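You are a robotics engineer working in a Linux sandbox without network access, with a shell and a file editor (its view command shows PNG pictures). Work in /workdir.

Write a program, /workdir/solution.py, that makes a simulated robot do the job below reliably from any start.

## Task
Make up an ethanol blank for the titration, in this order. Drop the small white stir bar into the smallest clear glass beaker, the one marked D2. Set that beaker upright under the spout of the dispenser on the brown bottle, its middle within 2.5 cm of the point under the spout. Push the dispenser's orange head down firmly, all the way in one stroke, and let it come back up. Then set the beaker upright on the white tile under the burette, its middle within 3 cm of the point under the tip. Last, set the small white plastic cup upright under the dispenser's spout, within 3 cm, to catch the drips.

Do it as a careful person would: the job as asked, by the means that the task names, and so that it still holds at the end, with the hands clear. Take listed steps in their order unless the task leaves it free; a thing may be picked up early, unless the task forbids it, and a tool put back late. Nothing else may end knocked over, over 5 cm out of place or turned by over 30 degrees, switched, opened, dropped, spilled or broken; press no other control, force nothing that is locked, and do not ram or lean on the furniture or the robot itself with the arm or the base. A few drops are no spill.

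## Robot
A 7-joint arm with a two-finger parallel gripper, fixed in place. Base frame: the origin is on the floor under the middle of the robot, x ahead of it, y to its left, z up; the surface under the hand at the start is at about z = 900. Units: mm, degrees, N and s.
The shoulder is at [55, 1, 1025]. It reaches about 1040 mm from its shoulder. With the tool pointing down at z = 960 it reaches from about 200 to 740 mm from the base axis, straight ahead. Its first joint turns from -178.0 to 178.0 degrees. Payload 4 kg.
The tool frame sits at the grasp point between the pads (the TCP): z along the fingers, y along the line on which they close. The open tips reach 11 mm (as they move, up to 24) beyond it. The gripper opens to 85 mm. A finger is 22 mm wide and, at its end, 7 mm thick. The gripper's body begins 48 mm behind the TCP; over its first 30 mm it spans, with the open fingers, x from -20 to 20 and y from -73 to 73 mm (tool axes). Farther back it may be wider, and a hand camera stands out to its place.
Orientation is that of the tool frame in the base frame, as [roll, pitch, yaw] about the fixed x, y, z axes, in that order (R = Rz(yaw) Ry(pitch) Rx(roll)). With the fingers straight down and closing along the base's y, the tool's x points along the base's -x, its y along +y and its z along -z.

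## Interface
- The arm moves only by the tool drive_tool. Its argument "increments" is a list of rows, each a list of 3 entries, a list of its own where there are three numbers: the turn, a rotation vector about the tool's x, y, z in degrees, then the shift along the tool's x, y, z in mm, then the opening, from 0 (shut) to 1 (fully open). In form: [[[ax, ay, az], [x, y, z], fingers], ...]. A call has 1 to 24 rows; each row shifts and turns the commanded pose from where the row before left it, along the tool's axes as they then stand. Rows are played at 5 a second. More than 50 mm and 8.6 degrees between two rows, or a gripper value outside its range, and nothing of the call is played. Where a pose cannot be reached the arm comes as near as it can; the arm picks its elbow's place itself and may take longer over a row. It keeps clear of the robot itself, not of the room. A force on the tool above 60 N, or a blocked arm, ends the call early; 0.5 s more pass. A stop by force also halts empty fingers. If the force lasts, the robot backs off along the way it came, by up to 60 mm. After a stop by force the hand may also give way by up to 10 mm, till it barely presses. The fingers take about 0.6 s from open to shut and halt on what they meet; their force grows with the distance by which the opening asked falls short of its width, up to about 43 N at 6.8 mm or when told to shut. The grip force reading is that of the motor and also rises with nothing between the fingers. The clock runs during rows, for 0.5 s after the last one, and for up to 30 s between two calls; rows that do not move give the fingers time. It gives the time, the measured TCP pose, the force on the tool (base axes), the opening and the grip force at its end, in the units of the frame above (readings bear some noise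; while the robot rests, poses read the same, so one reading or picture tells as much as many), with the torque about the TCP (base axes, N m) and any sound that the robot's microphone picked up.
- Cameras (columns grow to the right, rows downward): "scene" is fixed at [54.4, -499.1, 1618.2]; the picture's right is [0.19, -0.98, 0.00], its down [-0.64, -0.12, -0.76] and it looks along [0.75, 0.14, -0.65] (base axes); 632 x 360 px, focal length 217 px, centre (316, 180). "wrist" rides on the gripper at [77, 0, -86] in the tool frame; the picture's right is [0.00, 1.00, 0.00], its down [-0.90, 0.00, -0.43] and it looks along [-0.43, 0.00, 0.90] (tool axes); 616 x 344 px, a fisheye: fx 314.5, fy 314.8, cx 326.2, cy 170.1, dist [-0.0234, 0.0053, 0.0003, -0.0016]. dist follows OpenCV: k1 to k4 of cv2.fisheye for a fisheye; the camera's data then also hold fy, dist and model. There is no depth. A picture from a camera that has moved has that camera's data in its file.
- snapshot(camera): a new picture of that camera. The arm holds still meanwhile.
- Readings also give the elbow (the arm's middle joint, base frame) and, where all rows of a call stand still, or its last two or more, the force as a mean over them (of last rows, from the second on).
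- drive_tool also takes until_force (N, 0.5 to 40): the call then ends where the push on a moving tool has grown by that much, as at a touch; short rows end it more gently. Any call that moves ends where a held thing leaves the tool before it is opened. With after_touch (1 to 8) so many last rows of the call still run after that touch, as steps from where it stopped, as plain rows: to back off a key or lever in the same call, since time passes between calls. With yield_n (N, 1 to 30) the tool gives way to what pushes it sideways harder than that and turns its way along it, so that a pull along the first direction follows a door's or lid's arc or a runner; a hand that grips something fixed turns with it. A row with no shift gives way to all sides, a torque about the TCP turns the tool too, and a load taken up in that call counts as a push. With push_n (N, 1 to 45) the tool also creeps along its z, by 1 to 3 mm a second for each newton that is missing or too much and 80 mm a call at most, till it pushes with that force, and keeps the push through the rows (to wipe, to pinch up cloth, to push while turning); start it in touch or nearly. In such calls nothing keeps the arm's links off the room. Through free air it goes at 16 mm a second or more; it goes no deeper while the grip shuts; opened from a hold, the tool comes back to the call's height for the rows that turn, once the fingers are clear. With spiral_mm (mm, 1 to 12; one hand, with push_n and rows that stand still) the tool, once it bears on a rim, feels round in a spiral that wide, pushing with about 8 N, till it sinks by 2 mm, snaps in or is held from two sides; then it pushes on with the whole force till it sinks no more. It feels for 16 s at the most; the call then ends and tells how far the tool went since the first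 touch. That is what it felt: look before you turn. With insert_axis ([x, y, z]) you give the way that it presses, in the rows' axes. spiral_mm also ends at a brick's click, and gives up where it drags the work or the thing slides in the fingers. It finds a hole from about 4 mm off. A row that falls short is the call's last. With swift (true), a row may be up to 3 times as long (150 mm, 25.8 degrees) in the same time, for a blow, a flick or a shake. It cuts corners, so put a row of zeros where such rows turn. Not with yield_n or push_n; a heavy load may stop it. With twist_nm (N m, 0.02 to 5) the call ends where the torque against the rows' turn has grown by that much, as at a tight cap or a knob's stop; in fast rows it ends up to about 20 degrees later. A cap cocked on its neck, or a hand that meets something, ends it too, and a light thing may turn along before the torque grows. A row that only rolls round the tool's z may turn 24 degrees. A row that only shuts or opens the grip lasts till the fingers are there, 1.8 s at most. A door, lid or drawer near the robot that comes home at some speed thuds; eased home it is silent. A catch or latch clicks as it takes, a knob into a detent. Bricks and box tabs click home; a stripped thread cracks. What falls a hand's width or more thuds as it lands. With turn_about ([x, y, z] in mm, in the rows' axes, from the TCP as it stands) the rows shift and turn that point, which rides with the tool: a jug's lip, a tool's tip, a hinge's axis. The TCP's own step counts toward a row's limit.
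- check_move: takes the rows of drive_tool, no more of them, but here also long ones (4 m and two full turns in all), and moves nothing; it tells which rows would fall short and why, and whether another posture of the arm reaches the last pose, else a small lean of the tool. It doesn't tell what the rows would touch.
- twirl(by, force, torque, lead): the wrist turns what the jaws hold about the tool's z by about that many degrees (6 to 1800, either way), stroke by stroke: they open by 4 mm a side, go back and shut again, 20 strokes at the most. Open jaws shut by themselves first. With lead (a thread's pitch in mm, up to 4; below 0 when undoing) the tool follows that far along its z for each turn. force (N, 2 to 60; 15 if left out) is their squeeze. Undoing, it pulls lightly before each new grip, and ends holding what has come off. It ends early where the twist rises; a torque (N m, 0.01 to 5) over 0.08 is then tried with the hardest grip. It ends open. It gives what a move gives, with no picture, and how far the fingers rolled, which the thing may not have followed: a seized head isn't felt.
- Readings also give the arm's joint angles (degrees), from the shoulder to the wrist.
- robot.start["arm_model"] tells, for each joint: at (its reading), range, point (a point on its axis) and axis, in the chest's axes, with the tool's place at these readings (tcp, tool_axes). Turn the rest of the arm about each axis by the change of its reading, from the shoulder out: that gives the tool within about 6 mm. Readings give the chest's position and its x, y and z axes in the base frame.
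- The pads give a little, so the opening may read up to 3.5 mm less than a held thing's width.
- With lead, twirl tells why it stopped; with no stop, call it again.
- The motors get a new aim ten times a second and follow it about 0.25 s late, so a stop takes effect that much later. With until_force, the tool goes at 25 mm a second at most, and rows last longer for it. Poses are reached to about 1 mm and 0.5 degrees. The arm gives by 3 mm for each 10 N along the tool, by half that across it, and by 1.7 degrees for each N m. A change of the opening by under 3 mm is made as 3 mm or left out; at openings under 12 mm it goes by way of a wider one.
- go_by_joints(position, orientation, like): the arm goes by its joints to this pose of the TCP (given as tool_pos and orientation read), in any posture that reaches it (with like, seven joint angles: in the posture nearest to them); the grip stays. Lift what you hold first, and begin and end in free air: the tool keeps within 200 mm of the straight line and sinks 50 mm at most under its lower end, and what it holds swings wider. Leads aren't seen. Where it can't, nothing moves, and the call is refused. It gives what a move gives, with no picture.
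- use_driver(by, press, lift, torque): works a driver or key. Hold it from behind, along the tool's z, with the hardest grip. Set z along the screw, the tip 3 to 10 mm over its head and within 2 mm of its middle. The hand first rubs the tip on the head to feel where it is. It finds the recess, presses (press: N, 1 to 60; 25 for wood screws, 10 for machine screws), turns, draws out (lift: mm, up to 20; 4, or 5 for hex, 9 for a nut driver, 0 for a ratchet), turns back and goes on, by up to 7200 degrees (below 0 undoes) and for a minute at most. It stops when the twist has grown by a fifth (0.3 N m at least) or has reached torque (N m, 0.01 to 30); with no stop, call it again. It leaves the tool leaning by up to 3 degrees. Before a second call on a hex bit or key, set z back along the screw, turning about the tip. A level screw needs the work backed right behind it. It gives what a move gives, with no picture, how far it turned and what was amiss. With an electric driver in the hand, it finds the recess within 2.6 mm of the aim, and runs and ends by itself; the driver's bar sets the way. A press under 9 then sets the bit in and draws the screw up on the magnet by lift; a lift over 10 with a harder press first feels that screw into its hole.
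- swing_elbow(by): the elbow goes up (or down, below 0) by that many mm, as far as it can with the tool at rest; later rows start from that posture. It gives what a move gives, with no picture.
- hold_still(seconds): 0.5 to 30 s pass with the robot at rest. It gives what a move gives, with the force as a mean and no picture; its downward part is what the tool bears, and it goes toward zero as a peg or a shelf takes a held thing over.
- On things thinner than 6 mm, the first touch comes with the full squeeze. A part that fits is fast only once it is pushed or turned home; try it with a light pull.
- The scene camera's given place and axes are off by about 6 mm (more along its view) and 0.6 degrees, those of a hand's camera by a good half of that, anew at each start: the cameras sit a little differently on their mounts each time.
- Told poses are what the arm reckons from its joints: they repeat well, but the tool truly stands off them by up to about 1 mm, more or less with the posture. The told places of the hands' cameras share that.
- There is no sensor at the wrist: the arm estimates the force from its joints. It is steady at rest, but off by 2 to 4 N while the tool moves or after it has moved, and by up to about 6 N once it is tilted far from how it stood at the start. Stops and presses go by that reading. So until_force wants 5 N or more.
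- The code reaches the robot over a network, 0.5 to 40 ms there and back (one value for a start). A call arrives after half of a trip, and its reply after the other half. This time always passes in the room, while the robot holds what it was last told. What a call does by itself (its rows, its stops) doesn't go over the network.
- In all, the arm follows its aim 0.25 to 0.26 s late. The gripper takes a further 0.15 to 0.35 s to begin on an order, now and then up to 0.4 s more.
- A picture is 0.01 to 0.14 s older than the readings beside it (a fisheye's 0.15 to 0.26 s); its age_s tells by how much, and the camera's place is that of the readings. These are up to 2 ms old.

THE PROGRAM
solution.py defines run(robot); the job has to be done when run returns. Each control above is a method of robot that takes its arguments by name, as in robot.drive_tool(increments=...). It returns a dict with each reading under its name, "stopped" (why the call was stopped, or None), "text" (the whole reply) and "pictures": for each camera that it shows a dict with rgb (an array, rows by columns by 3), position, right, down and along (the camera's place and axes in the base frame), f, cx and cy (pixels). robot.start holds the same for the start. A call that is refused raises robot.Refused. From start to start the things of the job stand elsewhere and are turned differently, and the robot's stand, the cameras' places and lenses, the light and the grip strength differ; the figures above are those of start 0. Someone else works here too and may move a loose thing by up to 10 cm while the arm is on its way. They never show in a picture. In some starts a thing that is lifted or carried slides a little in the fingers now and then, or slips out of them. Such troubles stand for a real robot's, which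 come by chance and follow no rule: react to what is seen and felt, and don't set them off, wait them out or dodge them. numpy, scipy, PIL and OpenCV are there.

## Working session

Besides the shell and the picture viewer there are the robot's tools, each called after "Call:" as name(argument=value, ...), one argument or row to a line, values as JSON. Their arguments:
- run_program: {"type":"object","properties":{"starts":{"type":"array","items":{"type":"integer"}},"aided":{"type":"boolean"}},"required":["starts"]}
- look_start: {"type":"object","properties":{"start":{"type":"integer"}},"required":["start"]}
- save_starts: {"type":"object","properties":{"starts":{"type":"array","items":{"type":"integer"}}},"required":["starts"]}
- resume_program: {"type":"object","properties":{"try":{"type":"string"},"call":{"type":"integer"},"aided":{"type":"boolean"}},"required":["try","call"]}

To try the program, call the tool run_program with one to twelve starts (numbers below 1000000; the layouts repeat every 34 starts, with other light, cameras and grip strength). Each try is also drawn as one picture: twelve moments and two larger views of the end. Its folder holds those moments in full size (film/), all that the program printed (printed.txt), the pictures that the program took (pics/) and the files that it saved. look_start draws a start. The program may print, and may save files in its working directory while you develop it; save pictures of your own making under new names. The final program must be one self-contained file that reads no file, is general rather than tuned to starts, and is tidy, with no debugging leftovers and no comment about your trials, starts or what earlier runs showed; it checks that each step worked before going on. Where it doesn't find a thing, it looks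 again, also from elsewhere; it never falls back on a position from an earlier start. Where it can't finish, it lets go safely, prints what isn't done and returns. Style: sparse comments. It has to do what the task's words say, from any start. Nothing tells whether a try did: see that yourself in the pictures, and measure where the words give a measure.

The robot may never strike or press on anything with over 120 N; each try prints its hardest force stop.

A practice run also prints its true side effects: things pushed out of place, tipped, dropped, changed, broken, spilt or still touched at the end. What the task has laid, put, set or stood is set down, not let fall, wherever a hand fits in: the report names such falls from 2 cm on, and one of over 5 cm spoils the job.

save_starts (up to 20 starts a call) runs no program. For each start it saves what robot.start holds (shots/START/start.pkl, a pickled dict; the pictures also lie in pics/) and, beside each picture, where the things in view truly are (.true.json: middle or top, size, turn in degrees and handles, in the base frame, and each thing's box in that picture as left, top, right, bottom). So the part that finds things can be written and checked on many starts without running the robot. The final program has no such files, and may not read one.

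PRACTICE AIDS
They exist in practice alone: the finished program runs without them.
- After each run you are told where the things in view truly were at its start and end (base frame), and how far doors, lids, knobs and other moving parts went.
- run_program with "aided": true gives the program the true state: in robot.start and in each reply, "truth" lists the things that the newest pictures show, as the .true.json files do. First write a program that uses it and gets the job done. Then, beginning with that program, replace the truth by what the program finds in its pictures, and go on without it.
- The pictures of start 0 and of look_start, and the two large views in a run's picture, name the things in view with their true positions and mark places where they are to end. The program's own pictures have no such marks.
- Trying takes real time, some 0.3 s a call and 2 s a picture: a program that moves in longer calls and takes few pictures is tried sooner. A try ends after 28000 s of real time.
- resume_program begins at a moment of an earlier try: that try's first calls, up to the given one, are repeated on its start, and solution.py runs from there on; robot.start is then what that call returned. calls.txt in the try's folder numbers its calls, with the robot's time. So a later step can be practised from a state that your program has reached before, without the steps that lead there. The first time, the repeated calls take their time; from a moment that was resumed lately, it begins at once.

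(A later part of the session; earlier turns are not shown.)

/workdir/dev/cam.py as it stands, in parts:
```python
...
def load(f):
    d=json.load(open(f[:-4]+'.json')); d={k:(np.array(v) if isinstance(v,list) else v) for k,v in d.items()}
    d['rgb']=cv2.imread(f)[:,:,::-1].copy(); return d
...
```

```bash
cd /workdir; cat dev/core.py
```

```text
import cv2
import numpy as np
from scipy import ndimage, optimize
from scipy.spatial.transform import Rotation

BENCH = 900.0
UP = np.array([0.0, 0.0, 1.0])
SHOULDER = np.array([60.0, 0.0, 1025.0])
UPPER_ARM, FOREARM, HAND = 421.0, 314.0, 310.0
FULL = 85.0


class Failed(Exception):
    pass


def heading(degrees):
    a = np.radians(degrees)
    return np.stack([np.cos(a), np.sin(a), np.zeros_like(a)], -1)


def bearing(p, origin=SHOULDER):
    return np.degrees(np.arctan2(p[..., 1] - origin[1], p[..., 0] - origin[0]))


def unit(v):
    return v / (np.linalg.norm(v, axis=-1, keepdims=True) + 1e-9)


def dot(a, b):
    return (a * b).sum(-1)


# ---------------------------------------------------------------- hand and clearance
# A pose is (x, y, z, swing, lean). The fingers close on a level line and lean away from the
# camera by `lean`, towards the compass direction `swing`, counted from the arm's outward line.

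def axes(pose):
    ahead = heading(bearing(pose) + pose[..., 3])
    lean = np.radians(pose[..., 4])[..., None]
    z = ahead * np.sin(lean) - UP * np.cos(lean)
    x = -ahead * np.cos(lean) - UP * np.sin(lean)
    return np.stack([x, np.cross(z, x), z], -1)


def facing(point, direction, lean):
    point = np.asarray(point, float)
    return np.array([*point, (direction - bearing(point)) % 360, lean])


def shifted(pose, shift):
    return facing(pose[:3] + shift, bearing(pose) + pose[3], pose[4])


def backed(pose, distance):
    return shifted(pose, -distance * axes(pose)[:, 2])


def tip_reach(opening):
    return np.interp(opening, [25, 51, 64, 85], [24, 20.5, 17, 11])


def hand_spheres(opening):
    half, tip = opening / 2, tip_reach(opening)
    knee, knuckle = np.array([half + 22, tip - 51]), np.array([60 + opening / 14, -69 - opening / 4])
    outline = [(half + 6, tip - back, 4) for back in (7, 20, 34)]
    outline += [(*(knee + (knuckle - knee) * s), 8) for s in np.linspace(0, 1, 5)]
    fingers = [(sx * x, sy * y, z, 7) for y, z, x in outline for sx in (-1, 1) for sy in (-1, 1)]
    body = [(0, -20, -74, 25), (0, 20, -74, 25), (0, 0, -120, 41), (0, 0, -155, 41), (0, 0, -195, 42),
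            (0, 0, -235, 45), (0, 0, -275, 50), (0, 0, -HAND, 62)]
    box = [(-44, y, z, 14) for y in (-7, 7) for z in (-97, -115)]
    cameras = [(81, 0, -103, 21), (55, 0, -115, 12), (56, -29, -158, 22), (56, 29, -158, 22)]
    return np.array(fingers + body + box + cameras, float)


def arm_margins(pose, frame):
    """Room left to the limits of the elbow-up arm (about mm), and points on its forearm."""
    x, z = frame[..., 0], frame[..., 2]
    reach = pose[..., :3] - HAND * z - SHOULDER
    span = np.linalg.norm(reach, axis=-1)
    side = unit(np.cross(UP, reach))
    cosine = np.clip((UPPER_ARM ** 2 + span ** 2 - FOREARM ** 2) / (2 * UPPER_ARM * span), -1, 1)[..., None]
    elbow = UPPER_ARM * (unit(reach) * cosine + np.cross(unit(reach), side) * np.sqrt(1 - cosine ** 2))
    fore = unit(reach - elbow)
    hinge = unit(np.cross(fore, z))
    bend = np.degrees(np.arccos(np.clip(dot(fore, z), -1, 1)))
    twist = np.degrees(np.arccos(np.clip(dot(hinge, side), -1, 1)))
    roll = np.degrees(np.arccos(np.clip(dot(np.cross(z, hinge), x), -1, 1)))
    outward = dot(reach, heading(bearing(pose)))
    margins = [span - 235, 745 - span, 3 * (119 - bend), 2.5 * (bend - 5), 1.5 * (172 - twist),
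               1.5 * (172 - roll), np.linalg.norm(reach[..., :2], axis=-1) - 40, outward + 90]
    forearm = [SHOULDER + reach - back * fore for back in (80, 180, FOREARM)]
    return np.stack(margins, -1), np.stack(forearm, -2)


class Room:
    """Upright cylinders (x, y, radius, bottom, top) by name, and walls (normal, offset)."""

    def __init__(self):
        self.solids = {"robot": [(*SHOULDER[:2], 55, 700, 1090)]}
        self.walls = []

    def margins(self, pose, spheres, skip=()):
        frame = axes(pose)
        limits, forearm = arm_margins(pose, frame)
        centres = pose[..., None, :3] + np.swapaxes(frame @ spheres[:, :3].T, -1, -2)
        centres = np.concatenate([centres, forearm], -2).astype(np.float32)
        radii = np.concatenate([spheres[:, 3], [52] * 3]).astype(np.float32)
        gaps = [(offset - centres @ normal - radii).min(-1) for normal, offset in self.walls]
        for name, parts in self.solids.items():
            if name in skip:
                continue
            near = []
            for x, y, radius, bottom, top in np.array(parts, np.float32):
                out = np.sqrt((centres[..., 0] - x) ** 2 + (centres[..., 1] - y) ** 2) - radius
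                over = np.maximum(bottom - centres[..., 2], centres[..., 2] - top)
                outside = np.sqrt(np.maximum(out, 0) ** 2 + np.maximum(over, 0) ** 2)
                near.append((outside + np.minimum(np.maximum(out, over), 0) - radii).min(-1))
            gaps.append(np.min(near, 0))
        return np.concatenate([np.stack(gaps, -1), limits], -1)

    def route(self, start, goal, spheres, skip=(), level=False):
        """A short, roomy path of poses and its least margin; a level one keeps height and lean."""
        rng = np.random.default_rng(0)
        weight = np.array([1, 1, 1, 2.0, 3.0])
        scatter = np.array([90, 90, 0, 50, 0] if level else [90, 90, 80, 40, 15], float)
        floor = min(start[2], goal[2])

        def paths(vias, steps):
            knots = np.concatenate([np.broadcast_to(start, (len(vias), 1, 5)), vias,
                                    np.broadcast_to(goal, (len(vias), 1, 5))], 1)
            knots[..., 2] = np.maximum(knots[..., 2], floor)
            knots[..., 3] = np.clip(knots[..., 3], 0, 360)
            s = np.linspace(0, 1, steps, endpoint=False)[:, None]
            legs = knots[:, :-1, None] * (1 - s) + knots[:, 1:, None] * s
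            return np.concatenate([legs.reshape(len(vias), -1, 5), knots[:, -1:]], 1)

        def costs(path):
            lengths = np.linalg.norm(np.diff(path, axis=1) * weight, axis=-1)
            rate = 1 + crowding(self.margins((path[:, 1:] + path[:, :-1]) / 2, spheres, skip))
            return (lengths * rate).sum(1) + (lengths ** 2).sum(1) / 60

        def least(path):
            return self.margins(path, spheres, skip).min()

        straight = start + (goal - start) * np.array([[0.25], [0.5], [0.75]])
        best = paths(straight[None], 30)[0]
        ends = least(np.array([start, goal]))
        if least(best) >= min(35, ends - 2):
            return best, least(best)
        for boldness in (1.0, 1.5, 2.0):
            mean, spread, elite = straight, np.tile(scatter * boldness, (3, 1)), straight[None]
            for _ in range(14):
                noise = rng.normal(size=(90, 3, 5)) * 0.75 + rng.normal(size=(90, 1, 5)) * 0.65
                vias = np.concatenate([elite, mean + spread * noise])
                elite = vias[np.argsort(costs(paths(vias, 8)))[:10]]
                mean, spread = elite.mean(0), 0.7 * elite.std(0) + 0.3 * spread
            best = max(best, paths(elite[:1], 30)[0], key=lambda path: (round(least(path)), path is not best))
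            if least(best) >= min(15, ends - 3):
                break
        return best, least(best)


def crowding(margins):
    return ((np.maximum(40 - margins, 0) / 15) ** 2 + np.maximum(10 - margins, 0) * 3).sum(-1)


# ---------------------------------------------------------------- arm

class Arm:
    def __init__(self, robot, room):
        self.robot, self.room = robot, room
        self.state = robot.start
        self.opening = FULL
        self.load = None

    @property
    def position(self):
        return np.array(self.state["tool_pos"], float)

    @property
    def frame(self):
        return Rotation.from_euler("xyz", self.state["orientation"], degrees=True).as_matrix()

    @property
    def pose(self):
        _, y, z = self.frame.T
        ahead = np.cross(y, UP)
        return facing(self.position, bearing(ahead, (0, 0)), np.degrees(np.arctan2(z @ ahead, -z[2])))

    def spheres(self):
        hand = hand_spheres(self.state["opening"])
        return hand if self.load is None else np.vstack([hand, self.load])

    def play(self, points, frames, **options):
        """Drive through the waypoints, one row each; returns why it stopped, if it did."""
        for first in range(0, len(points), 24):
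            point, frame, rows = self.position, self.frame, []
            for next_point, next_frame in zip(points[first:first + 24], frames[first:first + 24]):
                turn = Rotation.from_matrix(frame.T @ next_frame).as_rotvec(degrees=True)
                turn *= min(1, 8.5 / (np.linalg.norm(turn) + 1e-9))
                shift = frame.T @ (next_point - point)
                shift *= min(1, 49 / (np.linalg.norm(shift) + 1e-9))
                rows.append([turn.tolist(), shift.tolist(), self.opening / FULL])
                point, frame = point + frame @ shift, frame @ Rotation.from_rotvec(turn, degrees=True).as_matrix()
            self.state = self.robot.drive_tool(increments=rows, **options)
            if self.state["stopped"]:
                return self.state["stopped"]
        return None

    def follow(self, path, step, **options):
        frames = axes(path)
        turns = Rotation.from_matrix(np.swapaxes(frames[:-1], 1, 2) @ frames[1:]).magnitude()
        shifts = np.linalg.norm(np.diff(path[:, :3], axis=0), axis=1)
        effort = np.maximum(shifts / step, np.degrees(turns) / min(7.5, 2 + step / 5)) + 1e-6
        effort = np.concatenate([[0], np.cumsum(effort)])
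        marks = np.linspace(0, effort[-1], int(np.ceil(effort[-1])) + 1)[1:]
        poses = np.column_stack([np.interp(marks, effort, column) for column in path.T])
        return self.play(poses[:, :3], axes(poses), **options)

    def line(self, goal, step=20, **options):
        return self.follow(np.linspace(self.pose, goal, 30), step, **options)

    def grip(self, opening):
        self.opening = float(np.clip(opening, 0, FULL))
        self.state = self.robot.drive_tool(increments=[[[0, 0, 0], [0, 0, 0], self.opening / FULL]])
        return self.state["opening"]

    def picture(self, camera="wrist"):
        return self.robot.snapshot(camera=camera)["pictures"][camera]
```

```bash
cd /workdir; cat dev/aid1.py; cat dev/cam.py; cat dev/pm.py
```

```text
import pickle, time
VESSEL = {"beaker": dict(r=27, h=72, grip=45, lean=50, w=50), "sample cup": dict(r=27, h=45, grip=29, lean=45, w=48)}
CARRY = 25

class Spy:
    def __init__(s, robot):
        s.robot = robot; s.start = robot.start; s.T = {}; s.last = robot.start; s.log = []; s.n = 0; s.note(robot.start, "start"); s.pics = []; s.tag = ""
    def note(s, r, what):
        for t in r.get("truth", []):
            old = s.T.get(t["name"]); s.T[t["name"]] = t
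            if old and t["name"] in ("stir bar", "beaker", "sample cup") and (np.abs(np.subtract(old["centre"], t["centre"])).max() > 0 or old["tilt"] != t["tilt"]):
                print("     ~", t["name"], t["centre"], "tilt", t["tilt"], "yaw", t["yaw"], "rel", np.subtract(t["centre"], s.last["tool_pos"]).round())
    def __getattr__(s, name):
        def call(**k):
            r = getattr(s.robot, name)(**k); s.n += 1
            if "tool_pos" in r: s.last = r
            if name == "snapshot":
                s.pics.append((s.tag, {a: b for a, b in r["pictures"][k["camera"]].items()}, r.get("truth"), s.last["tool_pos"], s.last["orientation"], s.last["opening"]))
            elif name != "check_move":
                print("  #%d %s t=%.1f" % (s.n, name, r["time_s"]), r["tool_pos"], "open", r["opening"], r["grip_force"], "F", r["contact_force"], "q", np.round(r["joint angles"]).astype(int).tolist(), (r["stopped"] or "")[:70], "elbow", np.round(r["elbow"]).astype(int).tolist(), [(k, v) for k, v in r.items() if k not in s.start and k not in ("stopped", "text") and "turn about" not in k])
            s.note(r, name)
            return r
        return call

def run(robot):
    import sys
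    sys.stdout = open("log.txt", "w", buffering=1)
    robot = Spy(robot)
    try:
        job(robot)
    except Failed as e:
        print("FAILED", e)
    pickle.dump(robot.pics, open("pics.pkl", "wb"))

def job(robot):
    T = robot.T
    o = np.array(T["dispenser piston"]["centre"][:2] + [0.]); a = T["burette tile"]["yaw"] + 90
    U, V = heading(a), heading(a + 90)
    B = lambda u, v, z=0: o + u * U + v * V + z * UP
    C = lambda u, v, *r: (*B(u, v)[:2], *r)
    room = Room()
    room.walls = [(V, V @ B(0, 490))]
    room.solids.update({"flask": [C(-370, -220, 42, 900, 935), C(-370, -220, 33, 935, 965), C(-370, -220, 25, 965, 1042)],
        "cyl": [C(-230, 220, 36, 900, 910), C(-230, 220, 18, 900, 1102)], "bottles": [C(-100, 200, 36, 900, 1035), C(-120, 340, 44, 900, 1072)],
        "bottle": [C(0, 0, 65, 900, 1100), C(0, 0, 26, 1100, 1222)], "spout": [C(-135, 0, 5, 1068, 1135), C(-100, 0, 25, 1130, 1155), C(-55, 0, 25, 1130, 1155)],
        "burette": [C(-110, -290, 4, 1085, 1125), C(-110, -290, 16, 1120, 1800), C(-138, -290, 14, 1124, 1150), C(-70, -290, 50, 1330, 1400)]})
    arm = Arm(robot, room)
    def update():
        for n, k in VESSEL.items():
            x, y, z = T[n]["centre"]; room.solids[n] = [(x, y, k["r"], 900, z + k["h"] / 2)]
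    def travel(goal, skip=(), step=40):
        update(); t = time.time()
        path, m = room.route(arm.pose, goal, arm.spheres(), skip)
        print("travel", goal.round(), "margin %.0f" % m, "%.1fs" % (time.time() - t))
        if m < 0: raise Failed("no route")
        arm.follow(path, step)
        if not hasattr(arm, "k"): arm.k = 0
        if np.linalg.norm(arm.position - goal[:3]) > 5: print("SHORT", arm.state["text"])
    def snap(tag, cam="wrist"):
        robot.tag = tag; arm.picture(cam)
    home = np.array([340, 0, 1200.])
    n = int(np.linalg.norm(home - arm.position) / 40) + 1
    arm.play(np.linspace(arm.position, home, n + 1)[1:], [arm.frame] * n)
    arm.state = robot.swing_elbow(by=300)
    try:
        arm.state = robot.go_by_joints(position=home.tolist(), orientation=[180, 0, 0], like=[0, -3, 0, 82, 0, 102, 0])
    except robot.robot.Refused as e:
        raise Failed(str(e))
    snap("scene", "scene")
    for b in (70, 35, 0, -35, -70):
        travel(np.array([*(SHOULDER[:2] + 290 * heading(b)[:2]), 1210, 180, -33])); snap("arc")
    for b in (-50, -15, 20):
        travel(np.array([*(SHOULDER[:2] + 350 * heading(b)[:2]), 1290, 180, -68])); snap("far")
    # bar
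    for attempt in range(3):
        c = np.array(T["stir bar"]["centre"], float)
        travel(facing([c[0], c[1], 1060], bearing(c) + 180, 0)); snap("bar high")
        c = np.array(T["stir bar"]["centre"], float); update()
        cands = []
        for flip in (0, 180):
            for off in (0, -15, 15, -30, 30):
                q = facing([c[0], c[1], 900 + 24 + 1.5], T["stir bar"]["yaw"] + flip + off, 0)
                m = room.margins(np.linspace(q, backed(q, 70), 8), hand_spheres(30)).min(0)
                cands.append((crowding(m) + abs(off) / 8 + abs(q[3] - 180) / 100, m.min(), off, q))
        _, m, off, q = min(cands, key=lambda c: c[0]); print("bar grasp margin", m, off, q)
        if m < 1: break
        arm.grip(30); travel(backed(q, 70)); snap("bar low")
        if np.linalg.norm(T["stir bar"]["centre"] - c) > 4: continue
        arm.line(backed(q, 15)); arm.line(q, 4)
        w = arm.grip(0); snap("bar grip")
        arm.line(backed(q, 90), 15); snap("bar held")
        if arm.state["opening"] < 4:
            arm.grip(30); continue
        for k in range(3):
            b = np.array(T["beaker"]["centre"], float)
            update()
            qb = min((np.array([b[0], b[1], 1040, sw, 0.]) for sw in range(40, 321, 10)), key=lambda p: abs(p[3] - q[3]) / 100 + crowding(room.margins(np.linspace(p, shifted(p, -58 * UP), 5), hand_spheres(16), ("beaker",)).min(0)))
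            travel(qb, step=25); snap("over beaker")
            if np.linalg.norm(T["beaker"]["centre"] - b) < 3: break
        if arm.state["opening"] < 4:
            arm.grip(30); continue
        off = np.array(T["stir bar"]["centre"]) - arm.position; off[2] = 0
        qb = shifted(qb, -off); qb[2] = 972 + 24 + 5
        arm.line(qb, 10); snap("at rim"); qb[2] = 972 + 24 - 14
        arm.line(qb, 3, until_force=5)
        arm.grip(16); qb[2] = 1060
        arm.line(qb, 10); arm.grip(85); snap("bar in")
        break
    def move(name, target, top, azs, skip=()):
        k = VESSEL[name]
        for attempt in range(4):
            c = np.array(T[name]["centre"], float); update()
            base = T[name]["foot_top_z"][0]
            if T[name]["tilt"] > 10: raise Failed("tipped")
            def cands(p, z, dirs, skip):
                out = []
                for d in dirs:
                    q = backed(facing([p[0], p[1], z + k["grip"]], d, k["lean"]), 3)
                    line = np.vstack([np.linspace(q, backed(q, 80), 6), shifted(q, CARRY * UP)])
                    m = room.margins(line, hand_spheres(FULL), skip).min(0)
                    out.append((crowding(m), m.min(), q))
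                return out
            picks = cands(c, base, range(0, 360, 10), (name,)); puts = cands(target, top, a + np.array(azs), (name,))
            _, m1, q1, m2, q2 = min(((p[0] + u[0] + abs(p[2][3] - u[2][3]) / 40, p[1], p[2], u[1], u[2]) for p in picks for u in puts), key=lambda c: c[0])
            print("MOVE", name, "pick", q1.round(), round(m1), "put", q2.round(), round(m2))
            arm.grip(85); travel(backed(q1, 80)); snap("pre " + name)
            if np.linalg.norm(T[name]["centre"] - c) > 4: continue
            arm.line(q1, 12)
            arm.grip(k["w"] - 6); snap("grip " + name)
            zc = max(base, top) + CARRY + k["grip"]
            R = axes(q1); arm.load = np.array([[*(R.T @ (np.array([c[0], c[1], base + h]) - q1[:3])), 31] for h in (15, k["h"] - 15)])
            qa, qb = q1.copy(), q2.copy(); qa[2] = qb[2] = zc
            st = arm.line(qa, 8)
            if not st:
                update(); t = time.time()
                path, m = room.route(arm.pose, qb, arm.spheres(), (name,), level=True)
                print("carry margin %.0f" % m, "%.1fs" % (time.time() - t))
                st = arm.follow(path, 15)
            snap("carried " + name)
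            if st:
                print("LOST", arm.state["text"]); arm.load = None; arm.grip(85); arm.line(backed(arm.pose, 80)); continue
            arm.line(shifted(q2, -6 * UP), 3, until_force=6)
            arm.load = None; arm.grip(85); snap("set " + name)
            arm.line(backed(arm.pose, 80), 12); snap("post " + name)
            return
        raise Failed("move")
    def over(p, tag):
        travel(facing(np.array([p[0], p[1], 1100]) - 130 * U, a + 180, -40)); snap(tag)
        arm.state = robot.swing_elbow(by=300)
    spot, tile = B(-135, 0), B(-110, -290)
    move("beaker", spot, 900, range(-60, 61, 10))
    over(spot, "over spot")
    head = B(0, 0, 1222); arm.grip(0)
    q = facing(head + 30 * UP, bearing(head) + 180, -45); q = shifted(q, -9 * heading(bearing(head)))
    travel(shifted(q, 40 * UP - 60 * heading(bearing(head)))); snap("head")
    travel(shifted(q, 15 * UP)); snap("head near")
    z0 = arm.position[2]
    arm.line(shifted(arm.pose, -70 * UP), 5, until_force=30); snap("pressed")
    print("stroke", z0 - arm.position[2], T["dispenser piston"]["now"])
    arm.line(shifted(q, 25 * UP), 8); snap("head up"); print(T["dispenser piston"]["now"])
    move("beaker", tile, 912, range(-70, 71, 10))
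    over(tile, "over tile")
    c = np.array(T["sample cup"]["centre"], float)
    travel(facing([c[0], c[1], 1100], bearing(c) + 180, 0)); snap("cup high")
    move("sample cup", spot, 900, range(-60, 61, 10))
    over(spot, "end")
import json,cv2,numpy as np
def load(f):
    d=json.load(open(f[:-4]+'.json')); d={k:(np.array(v) if isinstance(v,list) else v) for k,v in d.items()}
    d['rgb']=cv2.imread(f)[:,:,::-1].copy(); return d
def proj(c,P):
    P=np.asarray(P,float)-c['position']; x,y,z=P@c['right'],P@c['down'],P@c['along']
    if 'dist' in c:
        r=np.hypot(x,y)+1e-9; t=np.arctan2(r,z); k=c['dist']; td=t*(1+k[0]*t**2+k[1]*t**4+k[2]*t**6+k[3]*t**8)
        return np.stack([c['cx']+c['f']*td*x/r,c['cy']+c['fy']*td*y/r],-1)
    return np.stack([c['cx']+c['f']*x/z,c['cy']+c['f']*y/z],-1)
def ray(c,uv):
    uv=np.asarray(uv,float)
    x=(uv[...,0]-c['cx'])/c['f']; y=(uv[...,1]-c['cy'])/c.get('fy',c['f'])
    if 'dist' in c:
        td=np.hypot(x,y)+1e-9; t=td.copy(); k=c['dist']
        for _ in range(8): t=td/(1+k[0]*t**2+k[1]*t**4+k[2]*t**6+k[3]*t**8)
        x,y,z=np.sin(t)*x/td,np.sin(t)*y/td,np.cos(t)
    else: z=np.ones_like(x)
    d=x[...,None]*c['right']+y[...,None]*c['down']+z[...,None]*c['along']
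    return d/np.linalg.norm(d,axis=-1,keepdims=True)
def hit(c,uv,z):
    d=ray(c,uv); return c['position']+d*((z-c['position'][2])/d[...,2])[...,None]
import sys,pickle,cv2,numpy as np,glob
def sheet(items,out='dev/m.png',cols=4,scale=0.75):
    ims=[]
    for tag,im in items:
        im=cv2.resize(im[:,:,::-1],(int(616*scale),int(344*scale)),interpolation=cv2.INTER_AREA if scale<1 else cv2.INTER_CUBIC).copy()
        cv2.putText(im,tag,(5,15),0,0.5,(0,0,255),1); ims.append(im)
    while len(ims)%cols: ims.append(np.zeros_like(ims[0]))
    cv2.imwrite(out,np.vstack([np.hstack(ims[i:i+cols]) for i in range(0,len(ims),cols)]))
if __name__=='__main__':
    P=pickle.load(open(glob.glob(f'runs/{sys.argv[1]}*/pics.pkl')[0],'rb'))
    sel=eval(sys.argv[2]) if len(sys.argv)>2 else range(len(P))
    sheet([(f'{i} {P[i][0]}',P[i][1]['rgb']) for i in sel if i<len(P)],cols=int(sys.argv[3]) if len(sys.argv)>3 else 4,scale=float(sys.argv[4]) if len(sys.argv)>4 else 0.75)
```

```bash
cd /workdir; grep -n -A16 "MOVE beaker" runs/010_start23/log.txt | cut -c1-260 | head -60; echo ======; grep -A22 "MOVE sample cup" runs/010_start21/log.txt | cut -c1-220; echo =====; grep -A40 "MOVE sample cup" runs/010_start26/log.txt | cut -c1-260 | head -70
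```

```text
44:MOVE beaker pick [246. 252. 947. 306.  50.] 49 put [543. 221. 947. 305.  50.] 30
45-  #41 drive_tool t=54.1 [248.0, 250.6, 1059.9] open 85.1 0.0 F [0.4, 0.7, 0.4] q [55, 1, 2, 103, 0, 76, -60]  elbow [69, 3, 1445] [('mean force', [0.46, 0.71, 0.39])]
46-travel [184. 252. 998. 296.  50.] margin 39 0.3s
47-  #42 drive_tool t=59.8 [188.5, 253.5, 1006.8] open 85.1 0.1 F [-0.4, -0.5, 2.5] q [81, 15, -29, 120, 43, 83, 34]  elbow [82, 102, 1432] []
48-  #43 drive_tool t=61.6 [184.5, 252.2, 997.9] open 85.1 0.1 F [0.4, -0.6, 2.7] q [68, 19, -56, 128, 52, 86, 27]  elbow [115, 117, 1425] []
49-  #45 drive_tool t=62.4 [185.6, 251.7, 997.1] open 85.1 0.0 F [1.5, -0.7, 2.3] q [68, 19, -55, 129, 53, 86, 26]  elbow [116, 118, 1425] [('out of reach, approached as far as the arm can', "row 1 (row 1: the arm would meet the robot's body; short by 10.0 mm 
50-  #46 drive_tool t=64.2 [185.5, 251.7, 997.1] open 44.4 0.0 F [1.5, -0.6, 2.3] q [68, 19, -55, 129, 53, 86, 26]  elbow [116, 118, 1425] [('mean force', [1.45, -0.64, 2.28])]
51-  #48 drive_tool t=64.9 [185.5, 251.7, 997.1] open 44.4 0.0 F [1.4, -0.7, 2.3] q [68, 19, -55, 129, 53, 86, 26]  elbow [116, 118, 1425] [('out of reach, approached as far as the arm can', "row 1 (row 1: the arm would meet the robot's body; short by 7.0 mm a
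52-carry margin 30 0.0s
53-  #49 drive_tool t=70.2 [543.7, 221.5, 969.9] open 44.4 0.1 F [-0.2, -1.5, 1.7] q [30, 35, -31, 102, 75, 72, 51]  elbow [269, 112, 1373] []
54-     ~ stir bar [577.0, 205.0, 909.0] tilt 16 yaw -33.0 rel [ 33. -16. -61.]
55-     ~ beaker [576.0, 203.0, 936.0] tilt 0 yaw -174.0 rel [ 32. -18. -34.]
56-  #51 drive_tool t=72.8 [542.9, 221.1, 941.9] open 44.4 0.1 F [-1.4, -0.5, 2.5] q [31, 37, -30, 104, 77, 71, 46]  elbow [280, 124, 1361] []
57-  #52 drive_tool t=74.4 [542.9, 221.1, 942.0] open 84.7 0.0 F [-1.6, -0.2, 1.7] q [31, 37, -30, 105, 78, 71, 46]  elbow [280, 123, 1362] [('mean force', [-1.51, -0.18, 1.86])]
58-  #54 drive_tool t=76.3 [489.4, 252.0, 993.8] open 84.7 0.1 F [-0.9, -1.7, 1.3] q [36, 32, -33, 102, 69, 78, 50]  elbow [241, 125, 1383] []
59-travel [ 415.  220. 1100.  148.  -40.] margin 39 0.3s
60-  #56 drive_tool t=82.2 [415.6, 219.1, 1099.3] open 84.7 0.0 F [0.1, 0.9, 1.3] q [-13, -5, -61, 112, 34, 48, -67]  elbow [19, 1, 1444] []
--
71:MOVE beaker pick [574. 202. 947.  19.  50.] 15 put [568. -70. 959.  18.  50.] 24
72-  #68 drive_tool t=95.0 [675.1, 216.8, 1253.4] open 85.1 0.1 F [1.2, 0.2, 2.3] q [-2, 22, -36, 60, 21, 59, -12]  elbow [213, -12, 1417] [('mean force', [1.11, 0.28, 2.52])]
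73-travel [527. 162. 998.  21.  50.] margin 27 0.3s
74-  #69 drive_tool t=100.7 [523.8, 159.3, 1015.8] open 85.1 0.1 F [1.8, 0.7, 2.3] q [-25, 12, -29, 120, -61, 27, -86]  elbow [134, -41, 1437] []
75-  #70 drive_tool t=102.0 [526.7, 162.9, 998.2] open 85.1 0.0 F [2.6, 2.5, 2.8] q [-33, 16, -41, 127, -95, 17, -55]  elbow [149, -65, 1431] []
76-  #72 drive_tool t=104.0 [574.3, 201.3, 946.7] open 85.1 0.1 F [2.5, -0.2, 2.1] q [-10, 26, -23, 124, -128, 18, -24]  elbow [236, -36, 1405] []
77-  #73 drive_tool t=105.8 [574.2, 201.1, 947.0] open 52.4 22.6 F [2.3, -0.5, 2.5] q [-10, 26, -23, 124, -128, 18, -24]  elbow [236, -36, 1405] [('mean force', [2.33, -0.35, 2.36])]
78-     ~ stir bar [577.0, 205.0, 909.0] tilt 18 yaw -33.0 rel [  3.   4. -38.]
79-     ~ beaker [576.0, 204.0, 936.0] tilt 0 yaw -174.0 rel [  2.   3. -11.]
80-  #75 drive_tool t=107.3 [574.5, 200.8, 981.8] open 52.4 21.9 F [1.9, 2.1, 2.0] q [-22, 24, -40, 120, -113, 9, -38]  elbow [213, -70, 1410] []
81-     ~ stir bar [578.0, 205.0, 944.0] tilt 1 yaw -33.0 rel [  4.   4. -38.]
82-     ~ beaker [576.0, 203.0, 971.0] tilt 0 yaw -174.0 rel [  2.   2. -11.]
83-carry margin 9 0.0s
84-  #76 drive_tool t=111.6 [566.5, -69.7, 981.9] open 52.4 21.7 F [0.5, 1.9, 2.9] q [-45, 17, -27, 128, -114, 18, -40]  elbow [141, -89, 1428] []
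85-     ~ stir bar [572.0, -67.0, 944.0] tilt 4 yaw -63.0 rel [  6.   3. -38.]
86-     ~ beaker [569.0, -69.0, 971.0] tilt 0 yaw 156.0 rel [  2.   1. -11.]
87-  #78 drive_tool t=114.2 [568.0, -70.1, 959.1] open 52.4 21.9 F [1.0, -0.1, 3.5] q [-39, 20, -21, 130, -125, 21, -28] stopped in row 10: the force on the tool changed by as much as was ask elbow [165, -92, 1422] [('stopped in row 10', "the force on the tool
======
MOVE sample cup pick [214.  42. 931. 285.  45.] 27 put [543. 221. 931. 295.  45.] 23
  #87 drive_tool t=123.8 [215.7, 40.5, 1100.5] open 85.3 0.1 F [0.4, 0.5, -0.4] q [-15, -22, -16, 112, -6, 90, 15]  elbow [-98, 36, 1413] [('mean force', [0.32, 0.42, -0.36])]
travel [186.  91. 988. 264.  45.] margin 35 0.0s
  #88 drive_tool t=127.6 [186.4, 91.3, 987.5] open 85.3 0.0 F [-0.7, 0.1, 1.2] q [38, 19, -59, 127, 28, 90, 6]  elbow [166, 73, 1425] []
  #90 drive_tool t=129.6 [213.0, 41.9, 930.8] open 85.3 0.0 F [-0.9, -0.6, 0.5] q [36, 23, -54, 139, 36, 77, 0]  elbow [194, 87, 1414] []
  #91 drive_tool t=131.1 [212.4, 42.0, 931.5] open 49.7 17.5 F [-0.9, -0.7, 1.1] q [36, 23, -54, 139, 36, 77, 0]  elbow [193, 86, 1415] [('mean force', [-0.94, -0.6, 1.01])]
     ~ sample cup [214.0, 39.0, 923.0] tilt 0 yaw 54.0 rel [ 2. -3. -8.]
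  #93 drive_tool t=132.3 [214.2, 42.4, 953.3] open 49.7 16.9 F [-0.3, 0.1, 1.1] q [32, 18, -56, 137, 34, 80, 6]  elbow [172, 61, 1426] []
     ~ sample cup [216.0, 39.0, 945.0] tilt 1 yaw 54.0 rel [ 2. -3. -8.]
carry margin 24 0.3s
  #94 drive_tool t=138.6 [515.0, 213.2, 953.1] open 48.3 11.2 F [-1.4, -0.7, 1.3] q [22, 40, -45, 99, 72, 84, 45]  elbow [311, 96, 1349] []
     ~ sample cup [515.0, 213.0, 957.0] tilt 39 yaw 66.0 rel [ 0. -0.  4.]
  #95 drive_tool t=139.5 [543.5, 221.6, 953.7] open 48.3 11.0 F [-1.4, -0.2, 0.5] q [22, 42, -44, 94, 73, 84, 49]  elbow [322, 99, 1339] []
     ~ sample cup [544.0, 222.0, 957.0] tilt 38 yaw 66.0 rel [0. 0. 3.]
  #97 drive_tool t=142.1 [542.8, 221.1, 926.6] open 48.3 11.4 F [-1.4, -0.3, 3.3] q [23, 45, -43, 96, 75, 83, 46]  elbow [335, 107, 1325] []
     ~ sample cup [543.0, 221.0, 930.0] tilt 39 yaw 66.0 rel [ 0. -0.  3.]
  #98 drive_tool t=143.5 [542.6, 221.0, 925.5] open 84.8 0.2 F [-1.5, -0.2, 1.2] q [23, 45, -43, 96, 75, 83, 46]  elbow [335, 107, 1325] [('mean force', [-1.43, -0.1, 1.96])]
     ~ sample cup [564.0, 202.0, 923.0] tilt 0 yaw 65.0 rel [ 21. -19.  -2.]
  #100 drive_tool t=145.4 [499.6, 258.1, 982.7] open 84.8 0.0 F [0.6, -1.0, 0.4] q [28, 40, -46, 91, 68, 90, 48]  elbow [301, 122, 1348] []
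travel [ 415.  220. 1100.  148.  -40.] margin 37 0.3s
  #102 drive_tool t=151.5 [415.0, 219.9, 1099.5] open 84.8 0.1 F [-1.9, 0.4, 0.6] q [-32, -12, -72, 112, 22, 42, -55]  elbow [-23, 40, 1435] []
  #104 swing_elbow t=152.7 [415.2, 219.8, 1099.6] open 84.8 0.0 F [-1.9, 0.2, 0.6] q [-25, -8, -69, 112, 29, 45, -62]  elbow [-3, 19, 1441] [('out of reach, approached as far as the arm can', 'row 1')]
=====
MOVE sample cup pick [292. 132. 931. 300.  45.] 40 put [593. 171. 931. 302.  45.] 23
  #86 drive_tool t=123.8 [294.2, 131.5, 1100.9] open 85.1 0.1 F [-0.5, 2.6, 0.9] q [-16, -7, -39, 101, -4, 84, 7]  elbow [7, 8, 1442] [('mean force', [-0.66, 2.58, 0.94])]
travel [243. 160. 988. 289.  45.] margin 53 0.0s
  #87 drive_tool t=128.7 [242.7, 160.0, 986.9] open 85.1 0.0 F [3.3, 4.6, -4.0] q [38, 20, -65, 128, 46, 87, 21]  elbow [173, 77, 1423] []
     ~ sample cup [294.0, 198.0, 923.0] tilt 0 yaw 111.0 rel [ 51.  38. -64.]
MOVE sample cup pick [292. 199. 931. 299.  45.] 67 put [593. 171. 931. 302.  45.] 23
  #89 drive_tool t=129.5 [242.7, 160.1, 987.0] open 85.1 0.1 F [3.0, 4.9, -3.9] q [38, 20, -65, 128, 46, 87, 21]  elbow [173, 77, 1423] [('mean force', [3.19, 4.73, -4.13])]
travel [239. 218. 988. 289.  45.] margin 29 0.0s
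  #90 drive_tool t=130.4 [238.7, 218.7, 987.9] open 85.1 0.0 F [2.3, 2.8, -3.5] q [44, 24, -66, 124, 51, 90, 23]  elbow [188, 110, 1410] []
  #92 drive_tool t=132.4 [292.5, 198.0, 931.2] open 85.1 0.0 F [2.6, 3.5, -2.5] q [39, 30, -60, 133, 63, 82, 17]  elbow [227, 126, 1390] []
  #93 drive_tool t=133.9 [292.1, 197.9, 931.7] open 50.8 21.1 F [2.0, 2.9, -2.7] q [39, 30, -60, 133, 63, 81, 18]  elbow [227, 125, 1390] [('mean force', [2.04, 3.09, -2.12])]
     ~ sample cup [294.0, 197.0, 923.0] tilt 0 yaw 111.0 rel [ 2. -1. -9.]
  #95 drive_tool t=135.1 [292.6, 199.1, 954.0] open 50.8 21.7 F [1.6, 2.9, -5.0] q [36, 26, -63, 131, 61, 82, 23]  elbow [213, 101, 1404] []
     ~ sample cup [294.0, 198.0, 945.0] tilt 0 yaw 111.0 rel [ 1. -1. -9.]
carry margin 24 0.0s
  #96 drive_tool t=139.9 [593.3, 170.6, 954.5] open 42.0 0.0 F [-0.3, 3.3, -2.6] q [13, 43, -46, 94, 78, 81, 54] stopped in row 21: the held thing left the tool; the commanded pose is elbow [339, 56, 1335] [('stopped in row 21', 'the held thing left the tool; 
     ~ sample cup [572.0, 182.0, 929.0] tilt 23 yaw 122.0 rel [-21.  11. -26.]
LOST time_s: 139.9
tool_pos: [593.3, 170.6, 954.5]
orientation: [-180.0, 45.1, 140.1]
contact_force: [-0.3, 3.3, -2.6]
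ft_torque: [-0.64, -0.54, 0.0]
opening: 42.0
grip_force: 0.0
joint angles: [12.9, 43.2, -45.9, 93.9, 77.6, 80.6, 54.1]
elbow: [338.9, 56.0, 1334.8]
joints allow a turn about the tool's z of: [230.0, -120.0]
chest position: [0.1, -0.1, 1024.8]
chest axes: [[1.0, 0.0, 0.0], [0.0, 1.0, 0.0], [0.0, 0.0, 1.0]]
stopped in row 21: the held thing left the tool; the commanded pose is now the measured one
  #98 drive_tool t=141.3 [593.2, 170.7, 954.9] open 85.1 0.0 F [-0.6, 3.6, -2.9] q [13, 43, -46, 94, 78, 81, 54]  elbow [339, 56, 1335] [('mean force', [-0.61, 3.75, -2.79])]
     ~ sample cup [564.0, 174.0, 923.0] tilt 0 yaw 124.0 rel [-29.   3. -32.]
  #99 drive_tool t=142.8 [549.7, 207.5, 1011.3] open 85.1 0.0 F [1.4, 3.0, -3.5] q [18, 38, -48, 91, 71, 87, 56]  elbow [305, 72, 1360] []
MOVE sample cup pick [562. 174. 931. 331.  45.] 53 put [593. 170. 931. 332.  45.] 23
  #100 drive_tool t=143.6 [549.7, 207.3, 1011.2] open 85.1 0.0 F [1.6, 2.8, -3.5] q [18, 38, -48, 91, 71, 88, 56]  elbow [305, 72, 1359] [('mean force', [1.58, 2.94, -3.42])]
travel [506. 184. 988. 328.  45.] margin 39 0.0s
  #101 drive_tool t=145.1 [506.7, 184.6, 988.2] open 85.1 0.0 F [2.2, 1.6, -4.4] q [-1, 25, -59, 121, 84, 59, 62]  elbow [232, -12, 1409] []
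  #103 drive_tool t=147.1 [561.0, 173.7, 930.6] open 85.1 0.1 F [1.4, 2.5, -4.3] q [0, 36, -52, 119, 97, 58, 56]  elbow [302, -9, 1369] []
  #104 drive_tool t=148.4 [560.8, 173.6, 930.8] open 49.5 21.9 F [1.2, 2.5, -3.8] q [0, 36, -52, 119, 97, 58, 56]  elbow [302, -9, 1369] [('mean force', [1.41, 2.42, -3.59])]
  #106 drive_tool t=149.5 [562.6, 174.3, 953.6] open 49.5 21.2 F [2.1, 2.7, -5.3] q [-2, 33, -54, 117, 92, 58, 61]  elbow [283, -14, 1381] []
     ~ sample cup [566.0, 174.0, 946.0] tilt 0 yaw 124.0 rel [ 3. -0. -8.]
carry margin 24 0.0s
  #107 drive_tool t=150.7 [593.1, 169.9, 954.0] open 49.5 21.5 F [0.9, 3.0, -3.2] q [-3, 35, -52, 113, 93, 56, 65]  elbow [295, -20, 1373] []
     ~ sample cup [597.0, 170.0, 946.0] tilt 0 yaw 124.0 rel [ 4.  0. -8.]
  #109 drive_tool t=153.4 [591.8, 170.9, 930.5] open 49.5 21.3 F [0.6, 2.3, -2.3] q [-2, 38, -51, 115, 98, 57, 60] stopped in row 10: the force on the tool changed by as much as was ask elbow [313, -15, 1361] [('stopped in row 10', "the force on the tool chang
     ~ sample cup [596.0, 171.0, 923.0] tilt 0 yaw 125.0 rel [ 4.  0. -8.]
  #110 drive_tool t=154.7 [591.9, 170.9, 930.5] open 85.1 0.0 F [0.7, 2.1, -3.0] q [-2, 38, -51, 115, 98, 57, 60]  elbow [313, -15, 1361] [('mean force', [0.79, 2.18, -2.8])]
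  #112 drive_tool t=156.7 [536.5, 180.8, 986.6] open 85.1 0.1 F [1.9, 3.2, -5.1] q [-2, 27, -56, 118, 85, 58, 64]  elbow [246, -15, 1402] []
travel [ 465.  170. 1100.  157.  -40.] margin 38 0.3s
  #114 drive_tool t=162.3 [467.2, 172.0, 1093.0] open 85.1 0.0 F [0.7, 3.4, -3.4] q [-34, -5, -56, 110, 3, 39, -12]  elbow [23, 15, 1444] []
  #115 drive_tool t=163.7 [464.7, 170.0, 1099.5] open 85.1 0.1 F [2.4, 2.2, -4.3] q [-43, -10, -70, 112, 16, 37, -39]  elbow [-5, 48, 1438] []
  #117 swing_elbow t=165.1 [464.5, 170.6, 1099.7] open 85.1 0.1 F [1.8, 3.1, -3.2] q [-27, -5, -60, 112, 27, 39, -50]  elbow [16, 13, 1443] [('out of reach, approached as far as the arm can', 'row 1')]
```

```bash
cd /workdir; grep -B3 -A25 "SHORT" runs/010_start29/log.txt | cut -c1-260; echo ====;  grep -A14 "MOVE beaker" runs/010_start18/log.txt | cut -c1-220 | head -20; ls runs/010_start23; cat runs/010_start23/printed.txt
```

```text
  #86 drive_tool t=119.4 [276.2, -19.9, 1100.5] open 85.2 0.1 F [0.6, -2.2, 0.0] q [-83, -24, -45, 107, -17, 91, 34]  elbow [30, 176, 1406] [('mean force', [0.57, -2.2, -0.01])]
travel [267.  38. 988. 270.  45.] margin 54 0.0s
  #87 drive_tool t=125.2 [267.6, 34.6, 994.6] open 85.2 0.0 F [0.2, -0.9, -0.7] q [-82, -73, -59, 121, -24, 80, 127]  elbow [-6, 398, 1144] [('out of reach, approached as far as the arm can', "row 16 (row 16: the arm would meet the robot's body; short by 8.0 m
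SHORT time_s: 125.2
tool_pos: [267.6, 34.6, 994.6]
orientation: [180.0, 42.2, 93.5]
contact_force: [0.2, -0.9, -0.7]
ft_torque: [0.18, -0.02, 0.12]
opening: 85.2
grip_force: 0.0
joint angles: [-81.8, -72.7, -59.2, 120.6, -24.5, 80.1, 126.9]
elbow: [-6.0, 397.9, 1144.2]
out of reach, approached as far as the arm can: row 16 (row 16: the arm would meet the robot's body; short by 8.0 mm and 7.0 degrees)
joints allow a turn about the tool's z of: [360.0, 0.0]
chest position: [0.1, -0.0, 1024.9]
chest axes: [[1.0, 0.0, 0.0], [0.0, 1.0, 0.0], [0.0, 0.0, 1.0]]
  #89 drive_tool t=127.2 [276.6, -18.8, 931.2] open 85.2 0.2 F [0.2, 0.5, 0.0] q [-83, -75, -67, 134, -33, 61, 135]  elbow [4, 404, 1127] []
  #90 drive_tool t=128.3 [276.8, -18.4, 931.7] open 51.1 19.4 F [1.2, -1.1, 1.5] q [-83, -75, -67, 134, -33, 61, 135]  elbow [3, 404, 1127] [('mean force', [0.58, -0.54, 0.68])]
  #92 drive_tool t=129.4 [275.9, -17.5, 953.9] open 51.1 18.5 F [0.4, -1.8, -1.2] q [-83, -73, -63, 132, -30, 63, 136]  elbow [1, 400, 1141] []
     ~ sample cup [276.0, -19.0, 945.0] tilt 1 yaw -101.0 rel [ 0. -2. -9.]
carry margin 24 0.0s
  #93 drive_tool t=134.7 [577.7, -191.6, 952.8] open 51.1 19.9 F [0.3, -1.4, 0.5] q [-140, -70, -87, 90, -41, 57, 137]  elbow [356, 266, 1163] []
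     ~ sample cup [577.0, -194.0, 944.0] tilt 1 yaw -106.0 rel [-1. -2. -9.]
  #95 drive_tool t=137.4 [577.1, -191.8, 931.3] open 51.1 19.7 F [0.8, -1.3, 0.5] q [-139, -72, -88, 92, -44, 55, 137] stopped in row 10: the force on the tool changed by as much as was ask elbow [357, 270, 1150] [('stopped in row 10', "the force on the tool c
     ~ sample cup [577.0, -194.0, 923.0] tilt 0 yaw -106.0 rel [-0. -2. -8.]
  #96 drive_tool t=138.7 [577.0, -191.8, 931.3] open 85.2 0.0 F [0.9, -1.6, -0.1] q [-139, -72, -88, 92, -44, 55, 137]  elbow [357, 270, 1150] [('mean force', [0.85, -1.55, -0.02])]
  #98 drive_tool t=140.8 [572.7, -135.6, 988.5] open 85.2 0.1 F [1.5, -2.1, -1.8] q [-134, -68, -83, 87, -37, 64, 133]  elbow [323, 293, 1173] []
travel [ 485. -103. 1100.  149.  -40.] margin 37 0.3s
  #100 drive_tool t=146.2 [484.1, -102.7, 1099.4] open 85.2 0.1 F [0.6, -2.0, 0.4] q [-128, -67, -43, 111, -68, 85, 31]  elbow [291, 312, 1188] []
====
MOVE beaker pick [496. 120. 947. 315.  50.] 60 put [ 540. -227.  947.  310.   50.] 30
  #41 drive_tool t=55.9 [497.8, 119.3, 1059.8] open 85.1 0.0 F [0.1, -0.8, -0.6] q [30, 20, 22, 80, -8, 81, 28]  elbow [192, 69, 1418] [('mean force', [0.09, -0.9, -0.57])]
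travel [443. 151. 998. 309.  50.] margin 36 0.0s
  #42 drive_tool t=59.8 [444.2, 151.1, 998.8] open 85.1 0.1 F [0.0, -0.9, 0.5] q [61, 15, 5, 123, 62, 58, 52]  elbow [119, 94, 1431] []
  #44 drive_tool t=61.9 [494.4, 118.8, 945.8] open 85.1 0.0 F [0.4, 0.3, 1.7] q [55, 23, 12, 125, 74, 46, 44]  elbow [160, 134, 1411] []
  #45 drive_tool t=63.8 [494.4, 118.9, 946.1] open 53.2 30.9 F [0.7, -0.1, 1.7] q [55, 23, 12, 125, 74, 46, 44]  elbow [160, 134, 1411] [('mean force', [0.52, 0.01, 1.62])]
     ~ stir bar [498.0, 119.0, 909.0] tilt 12 yaw -144.0 rel [  4.   0. -37.]
     ~ beaker [497.0, 117.0, 936.0] tilt 0 yaw 109.0 rel [  3.  -2. -10.]
  #47 drive_tool t=64.9 [496.9, 119.9, 970.1] open 53.2 30.5 F [1.0, -0.6, -0.6] q [54, 20, 11, 123, 70, 47, 50]  elbow [149, 114, 1420] []
     ~ stir bar [501.0, 120.0, 933.0] tilt 3 yaw -145.0 rel [  4.   0. -37.]
     ~ beaker [500.0, 119.0, 960.0] tilt 1 yaw 109.0 rel [  3.  -1. -10.]
carry margin 30 0.0s
  #48 drive_tool t=70.2 [540.6, -226.6, 970.3] open 53.2 31.9 F [0.9, 1.7, 3.5] q [18, 30, 25, 108, 57, 43, 65]  elbow [261, 59, 1389] []
     ~ stir bar [543.0, -235.0, 909.0] tilt 81 yaw 177.0 rel [  2.  -8. -61.]
     ~ beaker [542.0, -229.0, 936.0] tilt 0 yaw 68.0 rel [  1.  -2. -34.]
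--
MOVE beaker pick [ 540. -227.  947.  315.   50.] 30 put [ 354. -450.  959.  312.   50.] 31
  #67 drive_tool t=93.7 [631.4, -322.7, 1253.1] open 85.1 0.1 F [-0.6, -1.3, 0.3] q [-26, 19, 5, 60, -3, 59, 2]  elbow [182, -67, 1422] [('mean force', [-0.51, -1.37, 0.3])]
travel [ 519. -169.  998.  310.   50.] margin 27 0.3s
  #68 drive_tool t=99.3 [519.1, -169.3, 997.9] open 85.1 0.1 F [-0.1, -0.2, 1.3] q [-3, 23, -14, 112, 69, 61, 56]  elbow [221, -13, 1413] []
calls.txt
film
film.png
log.txt
pics
pics.pkl
printed.txt
solution.py
```

View /workdir/runs/010_start23/film.png

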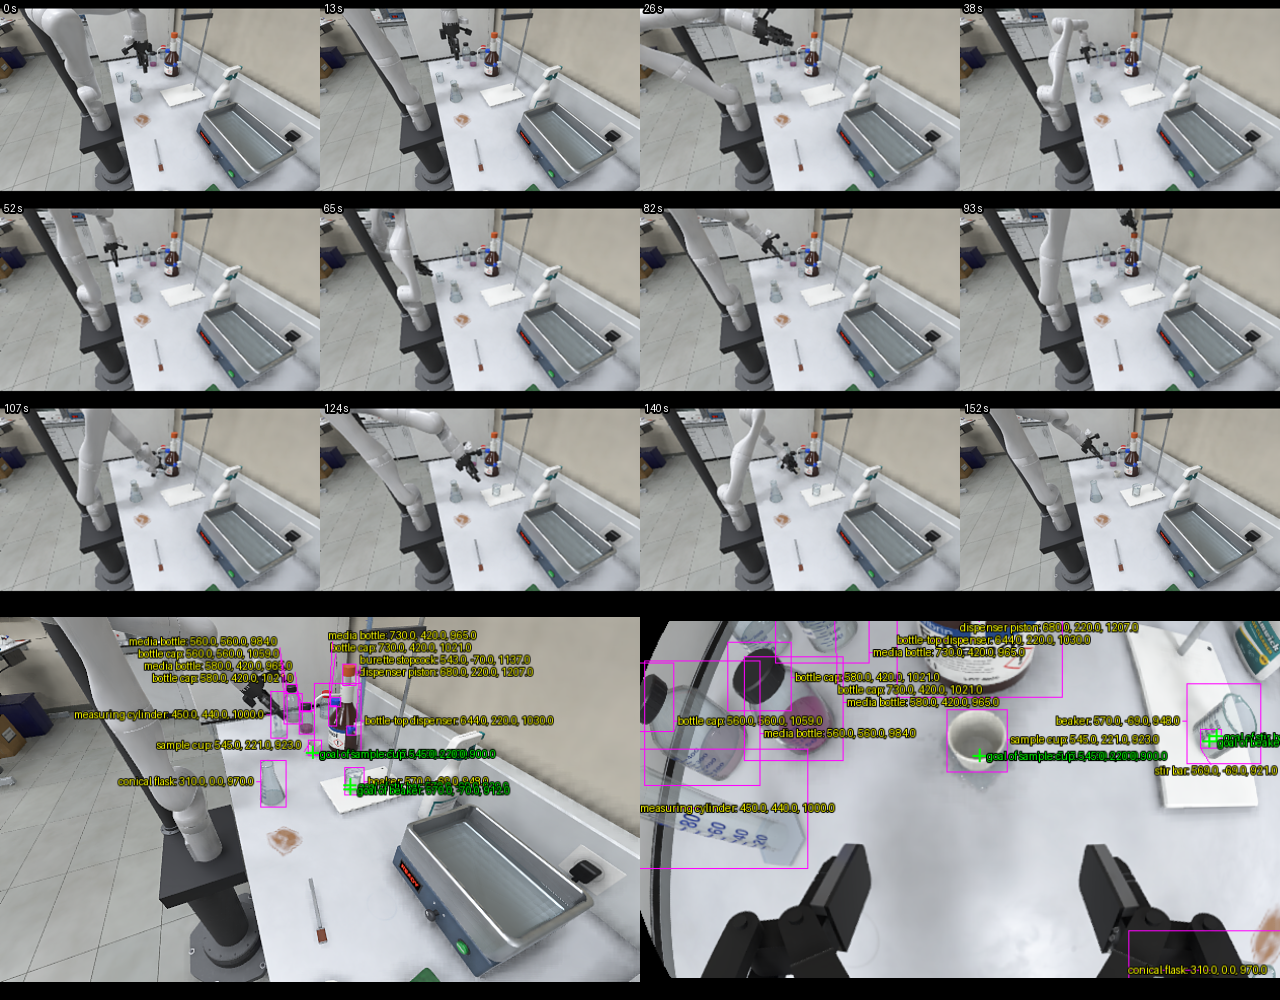

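```bash
cd /workdir; sed -n 38,52p runs/010_start23/calls.txt | cut -c1-200; grep -h "out of reach" runs/0*/log.txt | grep -v swing_elbow | cut -c1-330; python3 - <<'E'
import pickle
s=pickle.load(open('shots/23/start.pkl','rb'))
print({k:v for k,v in s.items() if k not in('pictures','text')})
E
```

```text
38 51.6 s drive_tool
39 53.3 s drive_tool
40 53.3 s snapshot
41 54.1 s drive_tool
42 59.8 s drive_tool
43 61.6 s drive_tool
44 61.6 s snapshot
45 62.4 s drive_tool
46 64.2 s drive_tool
47 64.2 s snapshot
48 64.9 s drive_tool
49 70.2 s drive_tool
50 70.2 s snapshot
51 72.8 s drive_tool
52 74.4 s drive_tool
  #45 drive_tool t=62.4 [185.6, 251.7, 997.1] open 85.1 0.0 F [1.5, -0.7, 2.3] q [68, 19, -55, 129, 53, 86, 26]  elbow [116, 118, 1425] [('out of reach, approached as far as the arm can', "row 1 (row 1: the arm would meet the robot's body; short by 10.0 mm and 0.0 degrees)")]
  #48 drive_tool t=64.9 [185.5, 251.7, 997.1] open 44.4 0.0 F [1.4, -0.7, 2.3] q [68, 19, -55, 129, 53, 86, 26]  elbow [116, 118, 1425] [('out of reach, approached as far as the arm can', "row 1 (row 1: the arm would meet the robot's body; short by 7.0 mm and 0.0 degrees)")]
  #87 drive_tool t=125.2 [267.6, 34.6, 994.6] open 85.2 0.0 F [0.2, -0.9, -0.7] q [-82, -73, -59, 121, -24, 80, 127]  elbow [-6, 398, 1144] [('out of reach, approached as far as the arm can', "row 16 (row 16: the arm would meet the robot's body; short by 8.0 mm and 7.0 degrees)")]
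out of reach, approached as far as the arm can: row 16 (row 16: the arm would meet the robot's body; short by 8.0 mm and 7.0 degrees)
{'stopped': None, 'time_s': 0.0, 'tool_pos': [373.1, -13.5, 1128.6], 'orientation': [-180.0, -0.1, 179.9], 'contact_force': [0.0, 0.0, 0.0], 'ft_torque': [0.0, 0.0, 0.0], 'opening': 85.1, 'grip_force': 0.2, 'joint angles': [103.7, -28.7, 69.6, 92.9, 26.9, 97.1, 146.8], 'elbow': [116.2, -189.0, 1396.9], 'chest position': [-0.1, 0.0, 1024.8], 'chest axes': [[1.0, 0.0, 0.0], [0.0, 1.0, 0.0], [0.0, 0.0, 1.0]], 'arm_model': {'at': [103.73, -28.69, 69.61, 92.89, 26.88, 97.13, 146.78], 'range': [[-175.0, 175.0], [-126.0, 126.0], [-175.0, 175.0], [2.0, 145.0], [-175.0, 175.0], [-117.0, 117.0], [-175.0, 175.0]], 'point': [[60.0, 0.0, -128.4], [65.2, 1.3, 0.0], [95.4, -95.3, 184.5], [116.0, -188.9, 372.0], [285.8, -71.3, 400.4], [373.8, -13.7, 413.4], [373.3, -13.5, 246.0]], 'axis': [[0.0, 0.0, 1.0], [-0.9714, -0.2373, 0.0], [-0.114, 0.4664, -0.8772], [-0.5335, 0.7161, 0.4501], [-0.8313, -0.5422, -0.1228], [-0.5465, 0.8375, 0.0016], [0.002, -0.0006, 1.0]], 'slides': [False, False, False, False, False, False, False], 'tcp': [373.1, -13.4, 103.9], 'tool_axes': [[-1.0, 0.0018, 0.002], [0.0018, 1.0, 0.0006], [-0.002, 0.0006, -1.0]]}}
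```

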